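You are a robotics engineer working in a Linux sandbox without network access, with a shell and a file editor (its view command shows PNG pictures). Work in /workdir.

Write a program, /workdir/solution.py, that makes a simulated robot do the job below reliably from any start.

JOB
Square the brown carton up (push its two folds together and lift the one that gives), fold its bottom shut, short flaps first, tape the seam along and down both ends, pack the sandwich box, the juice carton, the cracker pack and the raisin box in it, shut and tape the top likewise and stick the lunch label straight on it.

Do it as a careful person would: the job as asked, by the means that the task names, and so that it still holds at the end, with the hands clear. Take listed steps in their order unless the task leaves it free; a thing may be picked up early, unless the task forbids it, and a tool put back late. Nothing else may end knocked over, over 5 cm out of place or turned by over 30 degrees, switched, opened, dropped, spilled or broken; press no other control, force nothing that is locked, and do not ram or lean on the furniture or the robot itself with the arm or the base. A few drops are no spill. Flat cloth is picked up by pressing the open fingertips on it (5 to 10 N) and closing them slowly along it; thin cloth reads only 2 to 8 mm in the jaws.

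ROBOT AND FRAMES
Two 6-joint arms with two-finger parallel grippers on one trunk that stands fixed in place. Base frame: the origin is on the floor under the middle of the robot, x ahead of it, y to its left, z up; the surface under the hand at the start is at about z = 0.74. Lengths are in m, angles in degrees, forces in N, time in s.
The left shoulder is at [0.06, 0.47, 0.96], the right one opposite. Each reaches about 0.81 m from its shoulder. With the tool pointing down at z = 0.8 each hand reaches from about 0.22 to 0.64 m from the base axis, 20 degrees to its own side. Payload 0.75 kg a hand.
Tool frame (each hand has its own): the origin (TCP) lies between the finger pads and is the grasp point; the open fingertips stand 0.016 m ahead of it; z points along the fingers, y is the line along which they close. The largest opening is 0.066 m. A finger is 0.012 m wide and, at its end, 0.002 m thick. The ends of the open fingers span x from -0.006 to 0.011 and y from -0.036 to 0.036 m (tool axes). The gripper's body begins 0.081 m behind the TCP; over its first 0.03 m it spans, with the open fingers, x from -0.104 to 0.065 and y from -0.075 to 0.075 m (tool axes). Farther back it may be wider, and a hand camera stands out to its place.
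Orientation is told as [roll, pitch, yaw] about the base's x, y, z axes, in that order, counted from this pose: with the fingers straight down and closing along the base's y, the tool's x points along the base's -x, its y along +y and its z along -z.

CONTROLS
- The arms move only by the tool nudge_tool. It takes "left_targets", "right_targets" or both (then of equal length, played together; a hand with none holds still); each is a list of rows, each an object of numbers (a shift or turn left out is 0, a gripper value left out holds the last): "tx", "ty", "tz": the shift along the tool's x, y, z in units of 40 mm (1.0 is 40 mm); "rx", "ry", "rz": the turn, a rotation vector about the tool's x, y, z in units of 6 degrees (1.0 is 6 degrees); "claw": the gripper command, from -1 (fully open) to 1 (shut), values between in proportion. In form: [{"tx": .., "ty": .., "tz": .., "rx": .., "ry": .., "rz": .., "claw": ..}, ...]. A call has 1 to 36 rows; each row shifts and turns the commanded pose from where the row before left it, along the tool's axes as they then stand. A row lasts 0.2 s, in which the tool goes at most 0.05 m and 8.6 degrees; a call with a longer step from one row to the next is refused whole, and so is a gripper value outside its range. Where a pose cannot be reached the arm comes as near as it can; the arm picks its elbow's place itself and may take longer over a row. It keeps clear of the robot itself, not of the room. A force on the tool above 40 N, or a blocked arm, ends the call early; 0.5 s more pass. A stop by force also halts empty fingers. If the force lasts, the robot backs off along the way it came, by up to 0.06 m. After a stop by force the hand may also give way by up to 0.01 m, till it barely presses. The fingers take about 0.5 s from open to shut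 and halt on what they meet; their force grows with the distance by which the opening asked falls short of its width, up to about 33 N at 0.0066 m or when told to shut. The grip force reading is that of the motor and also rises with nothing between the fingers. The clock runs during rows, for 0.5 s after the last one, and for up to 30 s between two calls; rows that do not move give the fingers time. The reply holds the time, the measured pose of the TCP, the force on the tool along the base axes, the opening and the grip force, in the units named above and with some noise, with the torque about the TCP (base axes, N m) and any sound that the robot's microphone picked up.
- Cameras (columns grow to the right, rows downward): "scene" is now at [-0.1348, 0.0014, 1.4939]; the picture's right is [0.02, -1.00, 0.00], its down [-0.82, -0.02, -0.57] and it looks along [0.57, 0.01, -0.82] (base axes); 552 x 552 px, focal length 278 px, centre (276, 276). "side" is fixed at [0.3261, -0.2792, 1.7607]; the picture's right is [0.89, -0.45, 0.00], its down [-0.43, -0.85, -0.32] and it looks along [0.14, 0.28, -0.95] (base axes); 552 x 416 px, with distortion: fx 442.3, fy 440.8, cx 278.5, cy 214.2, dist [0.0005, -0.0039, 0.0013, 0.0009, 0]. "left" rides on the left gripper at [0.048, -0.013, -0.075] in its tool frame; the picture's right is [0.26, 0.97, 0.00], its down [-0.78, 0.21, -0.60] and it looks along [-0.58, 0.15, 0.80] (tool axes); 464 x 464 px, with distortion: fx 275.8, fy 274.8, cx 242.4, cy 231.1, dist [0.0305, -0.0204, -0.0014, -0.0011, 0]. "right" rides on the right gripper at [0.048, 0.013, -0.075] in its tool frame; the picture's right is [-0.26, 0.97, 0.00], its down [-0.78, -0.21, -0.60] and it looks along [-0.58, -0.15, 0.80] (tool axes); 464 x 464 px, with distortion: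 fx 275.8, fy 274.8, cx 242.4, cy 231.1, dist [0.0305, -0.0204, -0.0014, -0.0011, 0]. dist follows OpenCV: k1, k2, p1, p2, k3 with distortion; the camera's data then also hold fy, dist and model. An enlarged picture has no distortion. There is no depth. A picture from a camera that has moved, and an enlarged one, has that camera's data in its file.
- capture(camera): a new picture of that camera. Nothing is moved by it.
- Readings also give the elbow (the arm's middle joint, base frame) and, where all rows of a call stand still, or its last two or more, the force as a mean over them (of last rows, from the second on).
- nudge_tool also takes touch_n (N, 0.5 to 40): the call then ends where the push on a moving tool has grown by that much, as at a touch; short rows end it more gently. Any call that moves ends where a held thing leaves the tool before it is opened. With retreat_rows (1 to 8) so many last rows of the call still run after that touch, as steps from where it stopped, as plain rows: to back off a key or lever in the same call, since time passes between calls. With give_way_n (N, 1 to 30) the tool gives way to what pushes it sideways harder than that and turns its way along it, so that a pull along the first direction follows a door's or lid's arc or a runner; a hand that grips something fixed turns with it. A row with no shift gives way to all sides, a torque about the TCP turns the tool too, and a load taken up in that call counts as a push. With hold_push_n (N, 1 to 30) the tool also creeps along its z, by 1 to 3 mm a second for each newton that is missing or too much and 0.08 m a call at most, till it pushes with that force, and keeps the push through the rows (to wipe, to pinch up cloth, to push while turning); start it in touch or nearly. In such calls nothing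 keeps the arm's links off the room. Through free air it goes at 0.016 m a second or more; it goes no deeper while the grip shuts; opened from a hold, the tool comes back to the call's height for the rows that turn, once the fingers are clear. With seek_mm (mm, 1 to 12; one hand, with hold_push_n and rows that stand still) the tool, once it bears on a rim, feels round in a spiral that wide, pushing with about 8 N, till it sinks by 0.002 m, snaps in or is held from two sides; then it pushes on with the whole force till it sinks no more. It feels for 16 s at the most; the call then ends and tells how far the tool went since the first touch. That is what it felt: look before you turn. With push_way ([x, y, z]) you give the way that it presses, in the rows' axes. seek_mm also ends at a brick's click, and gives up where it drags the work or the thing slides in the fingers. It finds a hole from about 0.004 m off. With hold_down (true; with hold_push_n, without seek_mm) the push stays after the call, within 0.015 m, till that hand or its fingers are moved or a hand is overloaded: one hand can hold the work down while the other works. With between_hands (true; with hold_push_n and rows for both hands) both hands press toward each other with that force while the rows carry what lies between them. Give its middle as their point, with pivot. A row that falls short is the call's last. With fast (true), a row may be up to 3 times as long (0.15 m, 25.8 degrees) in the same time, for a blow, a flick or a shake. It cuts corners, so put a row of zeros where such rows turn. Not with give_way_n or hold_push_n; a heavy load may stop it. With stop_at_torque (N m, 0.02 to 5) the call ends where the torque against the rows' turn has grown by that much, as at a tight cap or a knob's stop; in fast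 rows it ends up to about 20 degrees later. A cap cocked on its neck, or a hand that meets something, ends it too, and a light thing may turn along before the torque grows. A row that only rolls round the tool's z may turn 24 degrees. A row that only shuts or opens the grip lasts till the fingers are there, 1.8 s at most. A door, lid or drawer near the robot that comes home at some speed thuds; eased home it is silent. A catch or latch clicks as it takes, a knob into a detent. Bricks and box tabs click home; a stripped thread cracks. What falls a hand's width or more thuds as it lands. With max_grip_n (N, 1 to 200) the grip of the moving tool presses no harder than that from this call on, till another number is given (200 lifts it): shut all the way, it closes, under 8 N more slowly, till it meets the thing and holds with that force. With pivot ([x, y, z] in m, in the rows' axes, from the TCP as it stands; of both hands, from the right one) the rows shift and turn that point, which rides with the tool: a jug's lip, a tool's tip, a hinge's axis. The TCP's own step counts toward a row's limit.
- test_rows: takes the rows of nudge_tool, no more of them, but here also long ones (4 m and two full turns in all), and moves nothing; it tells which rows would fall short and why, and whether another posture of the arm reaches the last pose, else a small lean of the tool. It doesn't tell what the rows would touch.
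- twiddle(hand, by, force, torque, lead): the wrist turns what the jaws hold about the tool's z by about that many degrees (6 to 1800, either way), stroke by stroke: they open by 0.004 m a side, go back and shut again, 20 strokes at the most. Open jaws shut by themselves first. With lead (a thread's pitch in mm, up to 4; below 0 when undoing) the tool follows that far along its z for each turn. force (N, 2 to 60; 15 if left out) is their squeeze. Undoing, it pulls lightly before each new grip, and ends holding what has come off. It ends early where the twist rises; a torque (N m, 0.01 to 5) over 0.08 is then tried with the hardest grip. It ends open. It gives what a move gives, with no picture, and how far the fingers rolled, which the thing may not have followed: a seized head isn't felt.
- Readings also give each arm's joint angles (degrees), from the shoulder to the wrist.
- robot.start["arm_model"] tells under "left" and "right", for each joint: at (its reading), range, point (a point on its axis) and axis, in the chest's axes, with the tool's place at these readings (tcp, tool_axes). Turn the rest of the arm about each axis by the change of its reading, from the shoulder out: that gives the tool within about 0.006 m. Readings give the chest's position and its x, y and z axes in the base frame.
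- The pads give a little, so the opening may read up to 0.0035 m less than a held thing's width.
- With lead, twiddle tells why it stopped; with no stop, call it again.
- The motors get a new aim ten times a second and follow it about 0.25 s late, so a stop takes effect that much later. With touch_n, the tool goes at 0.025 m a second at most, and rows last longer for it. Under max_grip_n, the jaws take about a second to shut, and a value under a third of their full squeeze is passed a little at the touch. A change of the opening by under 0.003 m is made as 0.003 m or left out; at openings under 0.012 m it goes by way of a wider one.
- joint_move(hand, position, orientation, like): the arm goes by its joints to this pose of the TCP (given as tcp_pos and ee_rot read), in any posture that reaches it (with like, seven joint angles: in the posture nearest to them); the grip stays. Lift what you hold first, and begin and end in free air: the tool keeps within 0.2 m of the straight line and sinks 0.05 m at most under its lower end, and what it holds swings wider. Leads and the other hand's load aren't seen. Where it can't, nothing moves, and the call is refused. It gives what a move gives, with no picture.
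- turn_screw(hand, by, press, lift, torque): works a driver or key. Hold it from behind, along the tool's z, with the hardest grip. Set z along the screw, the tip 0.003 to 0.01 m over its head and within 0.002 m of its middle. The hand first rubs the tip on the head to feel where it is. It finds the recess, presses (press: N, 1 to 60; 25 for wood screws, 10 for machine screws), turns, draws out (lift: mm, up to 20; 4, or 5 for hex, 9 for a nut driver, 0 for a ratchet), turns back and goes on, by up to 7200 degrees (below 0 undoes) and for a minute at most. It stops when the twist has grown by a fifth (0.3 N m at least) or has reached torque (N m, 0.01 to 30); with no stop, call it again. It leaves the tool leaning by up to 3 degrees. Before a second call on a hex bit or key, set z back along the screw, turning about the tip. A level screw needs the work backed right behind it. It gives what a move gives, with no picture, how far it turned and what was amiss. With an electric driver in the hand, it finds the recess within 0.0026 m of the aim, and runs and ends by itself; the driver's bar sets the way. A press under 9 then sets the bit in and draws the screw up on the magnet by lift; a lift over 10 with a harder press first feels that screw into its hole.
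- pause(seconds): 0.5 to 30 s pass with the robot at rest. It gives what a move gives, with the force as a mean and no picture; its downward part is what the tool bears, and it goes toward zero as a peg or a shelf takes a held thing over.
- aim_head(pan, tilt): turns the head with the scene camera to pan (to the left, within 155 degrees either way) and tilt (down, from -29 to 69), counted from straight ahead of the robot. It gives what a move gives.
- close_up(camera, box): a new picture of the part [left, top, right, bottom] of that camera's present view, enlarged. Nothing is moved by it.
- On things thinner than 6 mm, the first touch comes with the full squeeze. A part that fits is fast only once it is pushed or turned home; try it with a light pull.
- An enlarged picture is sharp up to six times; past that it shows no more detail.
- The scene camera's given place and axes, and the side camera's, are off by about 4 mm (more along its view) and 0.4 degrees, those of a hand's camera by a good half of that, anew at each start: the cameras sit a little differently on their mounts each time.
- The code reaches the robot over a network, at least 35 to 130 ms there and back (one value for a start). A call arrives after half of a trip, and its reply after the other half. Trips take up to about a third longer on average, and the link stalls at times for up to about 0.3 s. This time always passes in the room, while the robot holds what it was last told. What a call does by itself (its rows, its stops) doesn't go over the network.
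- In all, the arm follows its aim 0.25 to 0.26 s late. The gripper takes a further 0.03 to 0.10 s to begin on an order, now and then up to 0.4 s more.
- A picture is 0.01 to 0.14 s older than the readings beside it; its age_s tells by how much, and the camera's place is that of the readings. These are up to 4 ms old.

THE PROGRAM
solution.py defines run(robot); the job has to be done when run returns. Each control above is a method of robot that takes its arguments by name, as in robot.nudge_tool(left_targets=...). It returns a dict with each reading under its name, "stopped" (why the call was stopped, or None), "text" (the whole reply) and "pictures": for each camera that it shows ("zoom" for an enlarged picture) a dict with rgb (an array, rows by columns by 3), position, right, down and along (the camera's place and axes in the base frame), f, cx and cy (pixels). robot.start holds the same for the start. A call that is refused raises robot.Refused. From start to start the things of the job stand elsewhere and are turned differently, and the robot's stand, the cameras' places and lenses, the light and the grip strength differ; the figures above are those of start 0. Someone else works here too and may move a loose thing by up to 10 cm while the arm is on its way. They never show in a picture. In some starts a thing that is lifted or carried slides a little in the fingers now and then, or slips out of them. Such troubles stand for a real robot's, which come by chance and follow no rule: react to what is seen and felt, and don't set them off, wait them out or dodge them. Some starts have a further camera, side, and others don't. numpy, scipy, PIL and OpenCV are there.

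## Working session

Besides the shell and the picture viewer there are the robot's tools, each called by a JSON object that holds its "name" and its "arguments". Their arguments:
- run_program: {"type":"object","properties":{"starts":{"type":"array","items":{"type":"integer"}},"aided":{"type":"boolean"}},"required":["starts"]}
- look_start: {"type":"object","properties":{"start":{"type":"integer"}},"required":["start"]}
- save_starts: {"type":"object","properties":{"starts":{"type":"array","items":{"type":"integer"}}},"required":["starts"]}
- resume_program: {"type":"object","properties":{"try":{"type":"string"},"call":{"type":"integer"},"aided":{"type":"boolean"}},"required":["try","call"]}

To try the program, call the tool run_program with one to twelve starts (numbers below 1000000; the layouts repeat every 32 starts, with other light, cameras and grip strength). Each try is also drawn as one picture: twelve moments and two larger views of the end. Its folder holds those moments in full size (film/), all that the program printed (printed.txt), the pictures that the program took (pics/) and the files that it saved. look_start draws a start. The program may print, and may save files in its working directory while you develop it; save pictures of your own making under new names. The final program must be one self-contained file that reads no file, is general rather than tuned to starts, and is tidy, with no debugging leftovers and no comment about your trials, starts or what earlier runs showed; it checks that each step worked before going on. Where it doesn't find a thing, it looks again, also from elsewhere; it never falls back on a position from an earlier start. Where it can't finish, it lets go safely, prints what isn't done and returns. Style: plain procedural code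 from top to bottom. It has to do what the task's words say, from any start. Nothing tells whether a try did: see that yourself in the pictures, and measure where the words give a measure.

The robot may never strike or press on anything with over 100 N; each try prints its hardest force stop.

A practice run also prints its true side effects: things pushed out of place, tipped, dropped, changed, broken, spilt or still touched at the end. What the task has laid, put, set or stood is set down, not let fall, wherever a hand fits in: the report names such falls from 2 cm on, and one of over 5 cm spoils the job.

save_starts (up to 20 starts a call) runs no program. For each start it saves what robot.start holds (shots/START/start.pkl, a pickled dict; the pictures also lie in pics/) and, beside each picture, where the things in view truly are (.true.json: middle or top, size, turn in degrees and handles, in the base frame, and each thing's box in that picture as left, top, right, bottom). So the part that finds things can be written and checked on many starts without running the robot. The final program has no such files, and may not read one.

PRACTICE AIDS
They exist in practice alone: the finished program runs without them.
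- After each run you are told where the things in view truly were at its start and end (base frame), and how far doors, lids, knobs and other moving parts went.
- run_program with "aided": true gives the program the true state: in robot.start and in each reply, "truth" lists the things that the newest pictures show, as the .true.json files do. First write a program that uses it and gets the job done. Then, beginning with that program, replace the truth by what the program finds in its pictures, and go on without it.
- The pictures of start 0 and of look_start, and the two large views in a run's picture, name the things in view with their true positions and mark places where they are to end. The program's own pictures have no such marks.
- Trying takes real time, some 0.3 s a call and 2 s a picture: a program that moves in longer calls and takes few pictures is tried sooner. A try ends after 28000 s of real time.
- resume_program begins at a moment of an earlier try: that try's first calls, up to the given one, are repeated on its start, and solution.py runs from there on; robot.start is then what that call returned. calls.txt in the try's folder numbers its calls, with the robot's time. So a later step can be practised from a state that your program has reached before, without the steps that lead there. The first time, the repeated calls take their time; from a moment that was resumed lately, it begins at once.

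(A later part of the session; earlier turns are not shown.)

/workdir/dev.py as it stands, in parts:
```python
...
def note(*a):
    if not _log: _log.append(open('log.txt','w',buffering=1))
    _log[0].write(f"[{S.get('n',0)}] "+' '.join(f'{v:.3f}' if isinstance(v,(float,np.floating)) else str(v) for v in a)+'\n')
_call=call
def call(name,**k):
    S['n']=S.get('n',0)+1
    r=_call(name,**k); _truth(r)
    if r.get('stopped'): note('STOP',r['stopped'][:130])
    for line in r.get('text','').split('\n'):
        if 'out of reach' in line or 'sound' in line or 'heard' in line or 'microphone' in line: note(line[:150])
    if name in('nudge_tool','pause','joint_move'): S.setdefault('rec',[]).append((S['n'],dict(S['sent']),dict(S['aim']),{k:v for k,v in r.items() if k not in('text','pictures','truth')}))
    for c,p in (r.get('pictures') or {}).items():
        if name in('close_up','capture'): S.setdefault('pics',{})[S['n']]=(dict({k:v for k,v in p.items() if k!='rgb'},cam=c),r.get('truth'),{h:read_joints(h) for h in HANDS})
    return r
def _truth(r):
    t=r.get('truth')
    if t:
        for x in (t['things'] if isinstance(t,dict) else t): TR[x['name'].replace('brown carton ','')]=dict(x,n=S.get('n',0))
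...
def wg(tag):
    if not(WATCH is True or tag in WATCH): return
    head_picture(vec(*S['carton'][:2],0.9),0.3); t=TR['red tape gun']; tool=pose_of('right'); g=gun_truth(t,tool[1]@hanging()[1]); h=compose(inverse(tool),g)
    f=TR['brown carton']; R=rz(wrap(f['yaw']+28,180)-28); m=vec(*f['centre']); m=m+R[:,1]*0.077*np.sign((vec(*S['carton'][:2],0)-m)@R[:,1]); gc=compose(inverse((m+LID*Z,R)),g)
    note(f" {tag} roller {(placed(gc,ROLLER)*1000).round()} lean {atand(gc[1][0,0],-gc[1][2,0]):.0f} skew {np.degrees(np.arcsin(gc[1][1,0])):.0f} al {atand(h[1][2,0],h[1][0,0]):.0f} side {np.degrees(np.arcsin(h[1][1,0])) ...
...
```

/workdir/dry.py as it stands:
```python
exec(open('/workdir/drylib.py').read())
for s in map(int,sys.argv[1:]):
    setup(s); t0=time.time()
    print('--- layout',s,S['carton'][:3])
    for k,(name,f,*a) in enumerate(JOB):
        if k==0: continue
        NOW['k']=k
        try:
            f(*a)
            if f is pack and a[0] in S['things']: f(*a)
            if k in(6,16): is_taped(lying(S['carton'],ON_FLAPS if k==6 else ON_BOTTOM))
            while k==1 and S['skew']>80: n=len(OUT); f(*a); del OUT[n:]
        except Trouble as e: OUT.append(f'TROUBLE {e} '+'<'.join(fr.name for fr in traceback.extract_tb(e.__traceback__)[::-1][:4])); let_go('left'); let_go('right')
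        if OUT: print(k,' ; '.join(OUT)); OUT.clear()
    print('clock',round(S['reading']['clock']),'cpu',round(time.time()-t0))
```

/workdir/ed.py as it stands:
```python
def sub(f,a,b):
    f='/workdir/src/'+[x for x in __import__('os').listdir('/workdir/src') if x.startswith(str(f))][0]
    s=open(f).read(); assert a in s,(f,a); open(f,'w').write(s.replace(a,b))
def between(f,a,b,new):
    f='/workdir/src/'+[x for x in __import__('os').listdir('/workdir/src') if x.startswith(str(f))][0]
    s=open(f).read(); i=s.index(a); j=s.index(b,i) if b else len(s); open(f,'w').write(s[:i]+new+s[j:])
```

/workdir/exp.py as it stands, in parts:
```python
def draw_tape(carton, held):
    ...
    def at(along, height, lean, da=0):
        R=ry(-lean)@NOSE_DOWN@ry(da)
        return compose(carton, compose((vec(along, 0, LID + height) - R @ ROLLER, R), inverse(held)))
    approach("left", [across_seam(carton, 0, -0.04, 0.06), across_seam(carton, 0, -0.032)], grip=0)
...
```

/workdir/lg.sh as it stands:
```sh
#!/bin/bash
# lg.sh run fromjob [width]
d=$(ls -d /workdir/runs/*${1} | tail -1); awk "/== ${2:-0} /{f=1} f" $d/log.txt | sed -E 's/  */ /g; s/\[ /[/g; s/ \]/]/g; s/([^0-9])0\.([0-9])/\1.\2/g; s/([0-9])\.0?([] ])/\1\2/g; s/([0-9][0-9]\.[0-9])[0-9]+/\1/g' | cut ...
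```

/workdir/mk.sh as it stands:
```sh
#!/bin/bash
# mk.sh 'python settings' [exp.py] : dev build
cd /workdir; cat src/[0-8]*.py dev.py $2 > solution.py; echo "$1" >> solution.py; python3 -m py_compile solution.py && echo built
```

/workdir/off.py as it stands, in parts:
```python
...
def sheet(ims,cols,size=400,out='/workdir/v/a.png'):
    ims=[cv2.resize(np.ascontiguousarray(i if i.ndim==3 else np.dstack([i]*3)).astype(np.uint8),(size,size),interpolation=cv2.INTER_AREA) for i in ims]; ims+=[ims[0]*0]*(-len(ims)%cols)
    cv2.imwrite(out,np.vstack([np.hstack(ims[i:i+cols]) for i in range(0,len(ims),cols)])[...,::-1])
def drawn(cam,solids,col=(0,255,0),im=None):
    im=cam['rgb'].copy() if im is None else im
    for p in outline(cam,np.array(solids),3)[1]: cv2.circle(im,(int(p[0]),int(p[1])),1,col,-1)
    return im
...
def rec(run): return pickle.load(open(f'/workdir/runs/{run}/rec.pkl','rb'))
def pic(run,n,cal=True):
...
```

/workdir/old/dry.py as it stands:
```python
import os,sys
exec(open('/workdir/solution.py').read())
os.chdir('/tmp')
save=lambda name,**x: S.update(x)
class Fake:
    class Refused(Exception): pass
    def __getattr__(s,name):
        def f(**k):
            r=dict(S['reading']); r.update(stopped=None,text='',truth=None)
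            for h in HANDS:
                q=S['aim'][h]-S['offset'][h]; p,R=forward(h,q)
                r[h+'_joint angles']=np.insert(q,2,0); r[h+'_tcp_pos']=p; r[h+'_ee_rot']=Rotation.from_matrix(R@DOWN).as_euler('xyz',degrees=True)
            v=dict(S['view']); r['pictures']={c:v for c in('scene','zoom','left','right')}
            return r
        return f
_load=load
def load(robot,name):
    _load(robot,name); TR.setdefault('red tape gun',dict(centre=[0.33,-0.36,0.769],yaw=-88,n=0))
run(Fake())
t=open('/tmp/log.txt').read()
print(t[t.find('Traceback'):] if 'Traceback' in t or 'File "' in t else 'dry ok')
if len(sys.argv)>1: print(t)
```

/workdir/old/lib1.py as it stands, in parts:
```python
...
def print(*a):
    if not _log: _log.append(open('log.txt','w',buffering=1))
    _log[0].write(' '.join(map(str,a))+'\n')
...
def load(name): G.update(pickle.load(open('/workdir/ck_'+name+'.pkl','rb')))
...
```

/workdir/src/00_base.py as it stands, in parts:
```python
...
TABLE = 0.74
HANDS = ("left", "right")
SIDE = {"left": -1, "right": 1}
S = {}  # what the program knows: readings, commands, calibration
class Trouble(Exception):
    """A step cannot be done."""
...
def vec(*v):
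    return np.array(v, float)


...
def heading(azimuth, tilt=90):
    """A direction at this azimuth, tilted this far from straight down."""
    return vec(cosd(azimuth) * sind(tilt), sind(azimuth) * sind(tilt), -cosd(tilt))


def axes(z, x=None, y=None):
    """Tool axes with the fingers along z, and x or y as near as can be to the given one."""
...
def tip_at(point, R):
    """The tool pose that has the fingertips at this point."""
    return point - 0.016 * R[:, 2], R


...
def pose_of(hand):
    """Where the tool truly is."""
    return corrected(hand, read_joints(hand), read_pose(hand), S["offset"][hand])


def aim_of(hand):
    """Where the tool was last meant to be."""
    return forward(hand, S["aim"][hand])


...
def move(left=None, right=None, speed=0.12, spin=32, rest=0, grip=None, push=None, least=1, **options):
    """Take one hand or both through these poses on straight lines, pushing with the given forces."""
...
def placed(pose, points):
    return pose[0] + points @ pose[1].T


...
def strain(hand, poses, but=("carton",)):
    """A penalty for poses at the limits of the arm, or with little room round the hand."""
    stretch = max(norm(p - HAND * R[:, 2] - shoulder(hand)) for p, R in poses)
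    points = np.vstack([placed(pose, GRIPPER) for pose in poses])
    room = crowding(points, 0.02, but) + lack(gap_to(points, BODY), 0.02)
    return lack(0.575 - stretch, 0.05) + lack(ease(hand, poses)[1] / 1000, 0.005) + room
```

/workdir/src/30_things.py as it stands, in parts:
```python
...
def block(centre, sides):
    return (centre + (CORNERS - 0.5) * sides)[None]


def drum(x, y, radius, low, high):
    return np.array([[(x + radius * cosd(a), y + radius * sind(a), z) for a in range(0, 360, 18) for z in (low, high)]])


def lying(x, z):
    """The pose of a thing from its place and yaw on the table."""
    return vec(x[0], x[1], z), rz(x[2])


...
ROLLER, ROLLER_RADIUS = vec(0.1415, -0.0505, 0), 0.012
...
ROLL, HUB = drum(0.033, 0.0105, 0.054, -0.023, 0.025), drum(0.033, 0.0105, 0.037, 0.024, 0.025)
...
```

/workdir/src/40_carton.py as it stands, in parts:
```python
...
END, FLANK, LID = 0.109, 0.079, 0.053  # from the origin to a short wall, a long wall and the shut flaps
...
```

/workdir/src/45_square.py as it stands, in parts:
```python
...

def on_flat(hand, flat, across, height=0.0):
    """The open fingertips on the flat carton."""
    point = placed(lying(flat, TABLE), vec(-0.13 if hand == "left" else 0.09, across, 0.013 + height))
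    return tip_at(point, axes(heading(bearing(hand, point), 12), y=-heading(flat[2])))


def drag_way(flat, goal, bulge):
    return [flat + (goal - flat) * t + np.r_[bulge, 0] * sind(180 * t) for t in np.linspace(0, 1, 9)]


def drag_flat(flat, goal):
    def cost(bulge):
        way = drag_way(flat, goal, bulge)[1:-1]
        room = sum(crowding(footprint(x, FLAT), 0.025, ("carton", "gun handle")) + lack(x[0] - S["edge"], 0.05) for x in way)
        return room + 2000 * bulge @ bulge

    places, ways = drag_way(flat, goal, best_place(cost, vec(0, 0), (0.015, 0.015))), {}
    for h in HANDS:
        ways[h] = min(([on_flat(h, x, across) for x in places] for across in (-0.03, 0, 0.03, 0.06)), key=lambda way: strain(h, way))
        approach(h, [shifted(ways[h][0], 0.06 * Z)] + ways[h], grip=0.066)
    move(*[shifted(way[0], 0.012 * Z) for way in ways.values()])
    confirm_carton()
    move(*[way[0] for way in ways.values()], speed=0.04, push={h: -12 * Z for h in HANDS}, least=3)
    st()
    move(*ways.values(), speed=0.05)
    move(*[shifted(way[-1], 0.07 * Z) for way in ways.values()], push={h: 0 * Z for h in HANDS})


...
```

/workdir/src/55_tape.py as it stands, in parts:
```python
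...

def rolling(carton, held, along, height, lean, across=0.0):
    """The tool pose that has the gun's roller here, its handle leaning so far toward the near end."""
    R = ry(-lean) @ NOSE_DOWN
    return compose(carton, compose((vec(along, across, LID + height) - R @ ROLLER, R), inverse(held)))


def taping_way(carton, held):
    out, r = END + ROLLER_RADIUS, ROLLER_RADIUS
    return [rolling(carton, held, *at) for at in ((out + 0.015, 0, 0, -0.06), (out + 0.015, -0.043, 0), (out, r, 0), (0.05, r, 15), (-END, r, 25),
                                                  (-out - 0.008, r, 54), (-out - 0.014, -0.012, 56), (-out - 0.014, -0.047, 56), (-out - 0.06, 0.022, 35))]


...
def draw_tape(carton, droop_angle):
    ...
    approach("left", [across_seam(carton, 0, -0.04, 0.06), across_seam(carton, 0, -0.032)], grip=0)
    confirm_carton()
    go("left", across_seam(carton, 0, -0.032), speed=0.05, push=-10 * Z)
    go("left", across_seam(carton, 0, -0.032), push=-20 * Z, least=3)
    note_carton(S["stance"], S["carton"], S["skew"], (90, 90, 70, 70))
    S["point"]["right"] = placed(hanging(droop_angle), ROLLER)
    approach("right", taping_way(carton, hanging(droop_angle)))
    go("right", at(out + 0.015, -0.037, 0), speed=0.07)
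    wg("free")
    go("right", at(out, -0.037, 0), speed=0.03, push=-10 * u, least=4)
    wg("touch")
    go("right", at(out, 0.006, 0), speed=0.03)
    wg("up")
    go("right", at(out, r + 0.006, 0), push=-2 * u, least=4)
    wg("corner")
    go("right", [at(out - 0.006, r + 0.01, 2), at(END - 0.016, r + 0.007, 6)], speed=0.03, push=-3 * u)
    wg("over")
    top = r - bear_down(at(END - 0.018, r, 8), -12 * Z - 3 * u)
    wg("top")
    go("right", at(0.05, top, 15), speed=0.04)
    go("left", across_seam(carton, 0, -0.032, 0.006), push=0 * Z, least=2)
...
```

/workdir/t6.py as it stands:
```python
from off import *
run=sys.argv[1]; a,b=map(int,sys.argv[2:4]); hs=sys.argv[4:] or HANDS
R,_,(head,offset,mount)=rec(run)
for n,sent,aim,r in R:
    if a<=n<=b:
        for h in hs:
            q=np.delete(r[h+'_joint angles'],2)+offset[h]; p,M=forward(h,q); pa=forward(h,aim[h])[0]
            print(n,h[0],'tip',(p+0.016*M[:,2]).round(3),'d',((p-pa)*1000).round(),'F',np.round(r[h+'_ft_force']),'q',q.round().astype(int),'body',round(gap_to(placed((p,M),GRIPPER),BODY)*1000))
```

View /workdir/v/a.png

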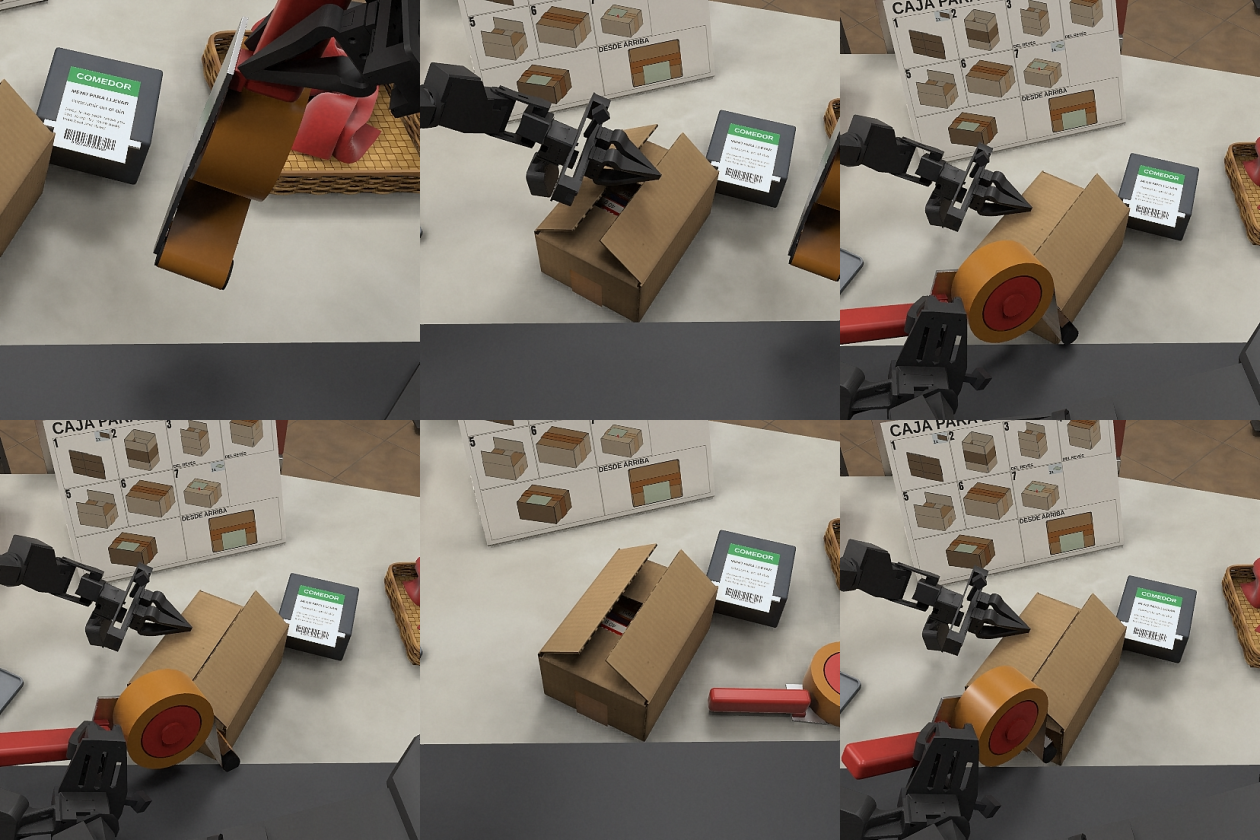

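```bash
cd /workdir && python3 t6.py 066_start3 400 421 right | cut -c1-75; python3 t6.py 066_start3 400 404 left | cut -c1-75; echo; python3 t6.py 066_start3 516 535 right | cut -c1-75;  ./lg.sh 066_start3 6 | head -24
```

```text
400 r tip [ 0.238 -0.215  1.114] d [-1.  0.  3.] F [ 3.  1. -5.] q [ 46 -36
402 r tip [ 0.238 -0.215  1.114] d [-1.  0.  3.] F [ 2.  1. -5.] q [ 46 -36
403 r tip [ 0.238 -0.215  1.115] d [-2.  0.  3.] F [ 2.  2. -5.] q [ 46 -36
404 r tip [ 0.467 -0.157  1.028] d [0. 0. 2.] F [-0.  0. -1.] q [ 30   5  9
405 r tip [ 0.499 -0.104  1.001] d [-1.  3. 11.] F [-6. -5.  1.] q [ 34  16
406 r tip [ 0.477 -0.085  0.992] d [-10.  13.   2.] F [14.  4. -2.] q [ 37 
407 r tip [ 0.473 -0.083  1.033] d [-14.  16.   0.] F [ 5. -2. -7.] q [ 38 
408 r tip [ 0.48  -0.091  1.042] d [-7.  8. -2.] F [  1.   1. -10.] q [ 37 
409 r tip [ 0.437 -0.064  1.044] d [-10.   9.  -4.] F [10. 10. -2.] q [ 45 
410 r tip [ 0.435 -0.06   1.042] d [-6.  8.  1.] F [ 5.  3. 15.] q [ 47  10
411 r tip [ 0.435 -0.06   1.043] d [-6.  8.  0.] F [1. 0. 8.] q [ 47  10  8
412 r tip [ 0.435 -0.061  1.043] d [-6.  8. -0.] F [1. 0. 8.] q [ 47  10  8
413 r tip [ 0.381 -0.03   1.043] d [-7.  4.  1.] F [4. 5. 8.] q [ 58   8  9
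414 r tip [ 0.38  -0.03   1.043] d [-7.  4.  1.] F [4. 5. 8.] q [ 58   8  9
415 r tip [ 0.38  -0.03   1.042] d [-8.  4. -0.] F [5. 6. 7.] q [ 58   8  9
416 r tip [ 0.38  -0.03   1.043] d [-8.  4.  1.] F [5. 4. 6.] q [ 58   8  9
417 r tip [ 0.38  -0.03   1.043] d [-8.  4.  1.] F [4. 4. 7.] q [ 58   8  9
418 r tip [ 0.38  -0.03   1.043] d [-8.  4.  1.] F [4. 4. 7.] q [ 58   8  9
419 r tip [ 0.38  -0.03   1.043] d [-8.  4.  0.] F [4. 1. 6.] q [ 58   8  9
420 r tip [ 0.38  -0.03   1.043] d [-8.  4.  1.] F [4. 3. 7.] q [ 58   8  9
421 r tip [0.223 0.065 1.018] d [-15.   2. -21.] F [  0. -10.  -5.] q [ 85 
400 l tip [ 0.323 -0.066  0.913] d [-0.  1.  2.] F [-6.  7.  2.] q [47 36 9
402 l tip [ 0.326 -0.058  0.847] d [-2.  3. -4.] F [-2.  2. 12.] q [46 44 9
403 l tip [ 0.327 -0.058  0.847] d [-1.  3. -4.] F [ 3. -2. 22.] q [46 44 9
404 l tip [ 0.327 -0.057  0.847] d [-1.  3. -4.] F [ 3. -2. 23.] q [46 44 9

516 r tip [ 0.238 -0.216  1.113] d [-2. -1.  2.] F [ 3.  2. -1.] q [ 46 -36
517 r tip [ 0.238 -0.217  1.114] d [-2. -1.  3.] F [ 3.  2. -1.] q [ 46 -36
518 r tip [ 0.474 -0.156  1.031] d [-1. -1.  5.] F [ 0.  0. -2.] q [ 29   7
519 r tip [ 0.506 -0.104  1.001] d [-1. -1. 12.] F [-7. -5.  1.] q [ 33  18
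520 r tip [ 0.48  -0.083  0.991] d [-13.  13.   3.] F [14.  4. -4.] q [ 37 
521 r tip [ 0.478 -0.081  1.034] d [-14.  15.   2.] F [ 6. -2. -8.] q [ 37 
522 r tip [ 0.486 -0.091  1.044] d [-6.  5.  1.] F [ 3.  2. -9.] q [ 36  16
523 r tip [ 0.441 -0.064  1.045] d [-11.   8.  -2.] F [11. 10. -2.] q [ 44 
524 r tip [ 0.438 -0.06   1.042] d [-7.  7.  1.] F [ 5.  3. 15.] q [ 46  11
525 r tip [ 0.437 -0.06   1.042] d [-8.  7. -1.] F [-1. -2.  6.] q [ 46  11
526 r tip [ 0.437 -0.06   1.043] d [-8.  7. -0.] F [-3. -4.  1.] q [ 46  11
527 r tip [ 0.383 -0.033  1.043] d [-8.  3.  0.] F [6. 4. 6.] q [ 57   8  9
528 r tip [ 0.383 -0.033  1.043] d [-7.  3.  0.] F [4. 4. 7.] q [ 57   8  9
529 r tip [ 0.383 -0.033  1.043] d [-7.  3.  0.] F [5. 3. 5.] q [ 57   8  9
530 r tip [ 0.383 -0.033  1.043] d [-7.  3.  0.] F [5. 3. 6.] q [ 57   8  9
531 r tip [ 0.383 -0.033  1.043] d [-7.  3.  0.] F [4. 4. 6.] q [ 57   8  9
532 r tip [ 0.383 -0.033  1.044] d [-7.  2.  1.] F [4. 2. 6.] q [ 57   8  9
533 r tip [ 0.382 -0.033  1.044] d [-8.  3.  1.] F [3. 1. 4.] q [ 57   8  9
534 r tip [ 0.382 -0.033  1.044] d [-8.  3.  1.] F [4. 2. 5.] q [ 57   8  9
535 r tip [0.221 0.056 1.022] d [-17.   2. -17.] F [ -1. -11.  -7.] q [ 84 
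[164] == 6 tape_seam bottom up t=373 cpu=24
[165] seen bottom up [.325 -.053] [-28 3 88 90 52 53] .000 | m[.324 -.052 .866] y-29 t90 fbf=52 ftf=2 lbf=89 rbf=89
[165] here 30.2
[165] place [.33 -.05 -28] 23.5
[170] gun [-.562 .75 0] .981
[173] gun width .023
[177] held [46.5 .003 .004] .602 .022
[179] confirm [0 0 0] 0
[184] heard: rip
[185] heard: rip
[186] heard: rip
[188] heard: rip
[189] bear -2.800 [.2 -1.5 7.1]
[191] heard: rip
[197] bear -.100 [3.8 3.8 8.7]
[199] heard: rip, rip, rip, rip
[203] heard: rip
[205] down roller [-120 -11 -29] lean 50 skew -3 al 42 side 7 F [-16 10 -5] m [.322 -.051]
[208] heard: rip
[210] down roller [-120 -14 -57] lean 50 skew -4 al 41 side 8 F [-9 -0 2] m [.322 -.051]
[212] heard: snap
[222] seen bottom up [.325 -.052] [-28 2 92 90 92 91] .030 | m[.324 -.051 .866] y-29 t90 fbf=90 ftf=1 lbf=90 rbf=90 rw=87
[222] here 27.0
[222] place [.33 -.05 -28] 23.5
```

```bash
cd /workdir && ./lg.sh 066_start1 16 | head -9; n=$(./lg.sh 066_start1 16 | grep confirm | head -1 | sed 's/\[\([0-9]*\)\].*/\1/'); python3 t6.py 066_start1 $((n+3)) $((n+9)) right | cut -c1-75; echo;  python3 t6.py 066_start3 182 188 right | cut -c1-75; python3 - <<'E'
import sys; sys.path.insert(0,'/workdir')
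from off import *
R,pics,_=rec('066_start3')
print([ (n,pics[n][0]['cam']) for n in pics if 386<=n<=400])
a=pic('066_start3',389); b=pic('066_start3',392); c=pic('066_start3',387)
s,t=pickle.load(open('runs/066_start3/ck16.pkl','rb')); S.update(s)
(p,Rm),h=S['things']['feeder']; sol=placed((p,Rm),block(vec(0,0,h[2]-0.038),(2*h[0],2*h[1],0.076)))
print(t['label feeder'])
sheet([drawn(a,placed(S['at']['gun'],np.concatenate([ROLL,drum(*ROLLER[:2],0.012,-0.029,0.029)]))),b['rgb'],drawn(c,sol)],3,420)
E
```

```text
[389] == 16 tape_seam upright t=793 cpu=47
[390] seen upright [.352 -.046] [-29 -1 83 88 51 54] .000 | m[.353 -.043 .792] y-29 t90 btf=52
[390] here .752
[395] gun [-.938 0 0] .978
[398] gun width .022
[402] held [46.5 .002 .002] .610 .022
[404] confirm [0 0 0] 0
[409] heard: rip
[410] heard: rip
407 r tip [ 0.482 -0.164  1.03 ] d [-0. -1.  4.] F [ 0. -0. -2.] q [ 27   8
408 r tip [ 0.51  -0.112  0.991] d [-1. -1.  2.] F [-9. -7. -5.] q [ 31  19
409 r tip [ 0.486 -0.091  0.984] d [-11.  12.  -5.] F [18.  6. -5.] q [ 35 
410 r tip [ 0.486 -0.091  1.027] d [-11.  12.  -5.] F [ 9.  1. -6.] q [ 35 
411 r tip [ 0.492 -0.099  1.042] d [-6.  4. -2.] F [ 2.  1. -9.] q [ 34  16
412 r tip [ 0.447 -0.072  1.044] d [-9.  8. -4.] F [11. 10. -4.] q [ 42  11
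413 r tip [ 0.445 -0.069  1.042] d [-4.  7.  1.] F [ 6.  3. 15.] q [ 43  10

182 r tip [ 0.454 -0.169  1.101] d [-2. -0.  1.] F [-0.  0. -0.] q [ 28   2
183 r tip [ 0.484 -0.117  1.064] d [-1. -1.  1.] F [-8. -6. -6.] q [ 33  12
184 r tip [ 0.461 -0.097  1.06 ] d [-10.  12.  -3.] F [16.  5. -2.] q [ 36 
185 r tip [ 0.46  -0.096  1.103] d [-11.  12.  -3.] F [ 5. -5. -7.] q [ 36 
186 r tip [ 0.465 -0.104  1.12 ] d [-6.  5.  2.] F [-9. -6. -8.] q [ 35  11
187 r tip [ 0.42  -0.076  1.118] d [-9. 10. -3.] F [10. 10.  1.] q [ 44   6
188 r tip [ 0.417 -0.074  1.117] d [-5.  8.  2.] F [ 4.  2. 18.] q [ 46   5
[(386, 'zoom'), (387, 'zoom'), (388, 'zoom'), (389, 'zoom'), (392, 'right'), (399, 'zoom')]
{'name': 'label feeder', 'centre': [0.469, -0.218, 0.777], 'size': [0.12, 0.118, 0.075], 'yaw': -109.0, 'tilt': 0, 'foot_top_z': [0.74, 0.815], 'n': 386}
```

View /workdir/v/a.png

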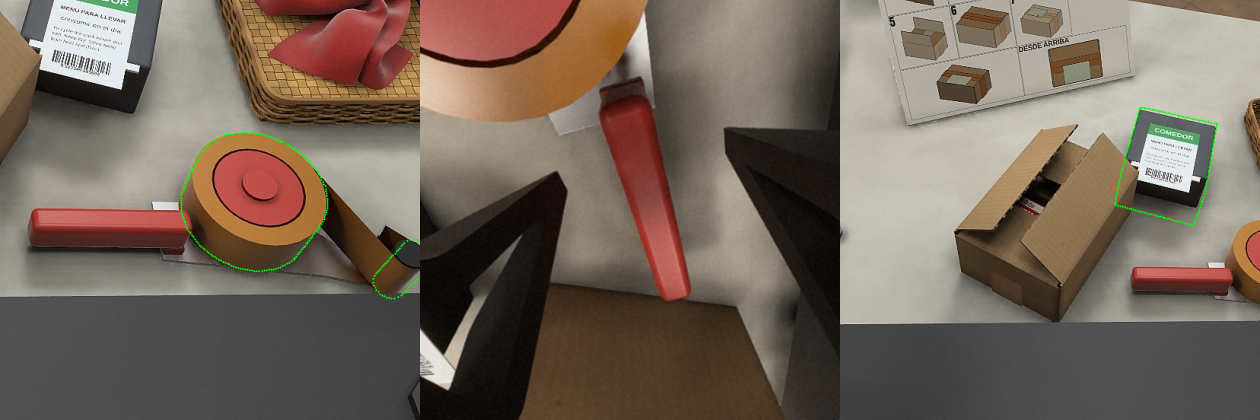

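```bash
cd /workdir && cat > _e.py <<'E'
from ed import *
between('45','def on_flat(','def drag_way','''def on_flat(hand, flat, across, azimuth):
    """The open fingertips on the flat carton."""
    point, way = vec(-0.13, across, 0.01) if hand == "left" else vec(0.09, across, 0.013), flat[2] + 90 + azimuth
    return tip_at(placed(lying(flat, TABLE), point), axes(heading(way, 12), y=heading(way + 90)))


''')
sub('45','''        ways[h] = min(([on_flat(h, x, across) for x in places] for across in (-0.03, 0, 0.03, 0.06)), key=lambda way: strain(h, way))''',
'''        holds = [(across, SIDE[h] * azimuth) for across in (-0.02, 0, 0.02, 0.05) for azimuth in (50, 25, 0, 75)]
        ways[h] = min(([on_flat(h, x, *hold) for x in places] for hold in holds), key=lambda way: strain(h, way[::2]))''')
sub('45','''    move(*[way[0] for way in ways.values()], speed=0.04, push={h: -12 * Z for h in HANDS}, least=3)
''','''    move(*[way[0] for way in ways.values()], speed=0.04, push={h: -9 * Z for h in HANDS}, least=3)
''')
sub('55','def rolling(carton, held, along, height, lean, across=0.0):','def rolling(carton, held, along, height, lean):')
sub('55','vec(along, across, LID + height) - R @ ROLLER','vec(along, 0, LID + height) - R @ ROLLER')
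sub('55','((out + 0.015, 0, 0, -0.06), (out + 0.015, -0.043, 0)','((out + 0.025, 0.02, 0), (out + 0.015, -0.043, 0)')
sub('55','''    wg("free")
''','''    wg("free")
    note("free", 1000 * (pose_of("right")[0] - aim_of("right")[0]))
    if (pose_of("right")[0] - aim_of("right")[0])[2] > 0.009:
        raise Trouble("the tape gun has met something")
''')
E
python3 _e.py; sed -i 's/    _log\[0\].write(f"\[{S.get(.n.,0)}\] "/    _log[0].write(f"[{S.get('"'n'"',0)}] "/' dev.py; python3 - <<'E'
s=open('/workdir/dev.py').read()
s=s.replace("    r=_call(name,**k); _truth(r)\n","    t0=time.time()\n    try: r=_call(name,**k)\n    finally:\n        if time.time()-t0>60: note('SLOW',name,round(time.time()-t0),str(k)[:3000])\n    _truth(r)\n")
open('/workdir/dev.py','w').write(s)
E
(python3 dry.py 0 2 3 5 6 > /tmp/a.txt & python3 dry.py 4 9 10 11 12 > /tmp/b.txt; wait); cat /tmp/a.txt /tmp/b.txt | sed 's/  */ /g' | grep -E "layout|^(4|14) |<|TROU|Error|File" | cut -c1-200; ./mk.sh ""
```

```text
--- layout 0 [ 0.434 -0.154 -106. ]
4 [ 0.335 -0.095 -28. ] 0.47
14 [ 0.355 -0.05 -28. ] 0.03
--- layout 2 [ 0.301 -0.058 -100. ]
4 [ 0.335 -0.095 -28. ] 1.02
14 [ 0.34 -0.075 -32.5 ] 2.76 ; { back 8}
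--- layout 3 [ 0.398 0.064 -83. ]
4 [ 0.325 -0.05 -26.5 ] 23.62 ; { feeder 6, r body 5, r stretch 23}
8 [ 0.355 0.05 -102. ] 20.38 ; {l ease 0, l ease -20, l ease -2, l ease -2, l ease -2, l ease -90} ; <left gap 0.012 ends 0.112 0.018>
14 [ 0.335 -0.04 -31. ] 29.82 ; { feeder 6, r stretch 22, 3, feeder 6}
--- layout 5 [ 0.299 -0.122 -115. ]
4 [ 0.335 -0.095 -28. ] 1.02
14 [ 0.34 -0.075 -32.5 ] 2.76 ; { back 8}
--- layout 6 [ 0.442 -0.128 -111. ]
4 [ 0.351 -0.085 -29.5 ] 2.54
14 [ 0.356 -0.05 -28. ] 0.02
--- layout 4 [ 0.457 0.013 -88. ]
4 [ 0.35 -0.055 -28. ] 10.25 ; {r stretch 23}
14 [ 0.35 -0.05 -29.5 ] 1.81
--- layout 9 [ 0.412 -0.095 -103. ]
4 [ 0.335 -0.095 -28. ] 0.52
14 [ 0.34 -0.075 -32.5 ] 1.7
--- layout 10 [ 0.52 -0.127 -73. ]
4 [ 0.39 -0.08 -31. ] 84.17 ; { 40, l stretch 13, r stretch 13}
14 [ 0.405 -0.05 -29.5 ] 12.11 ; {l stretch 28, r stretch 23}
--- layout 11 [ 0.293 -0.047 -114. ]
4 [ 0.335 -0.095 -28. ] 1.02
14 [ 0.34 -0.075 -32.5 ] 2.76 ; { back 8}
--- layout 12 [ 0.433 0.017 -92. ]
4 [ 0.335 -0.035 -25. ] 15.63 ; {r stretch 16}
14 [ 0.34 -0.045 -31. ] 15.78 ; {r stretch 28, back 4}
built
```

```bash
cd /workdir && sed -i 's/((out + 0.025, 0.02, 0), (out/((out + 0.015, 0.01, 0), (out/' src/55_tape.py && ./mk.sh ""
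```

```text
built
```

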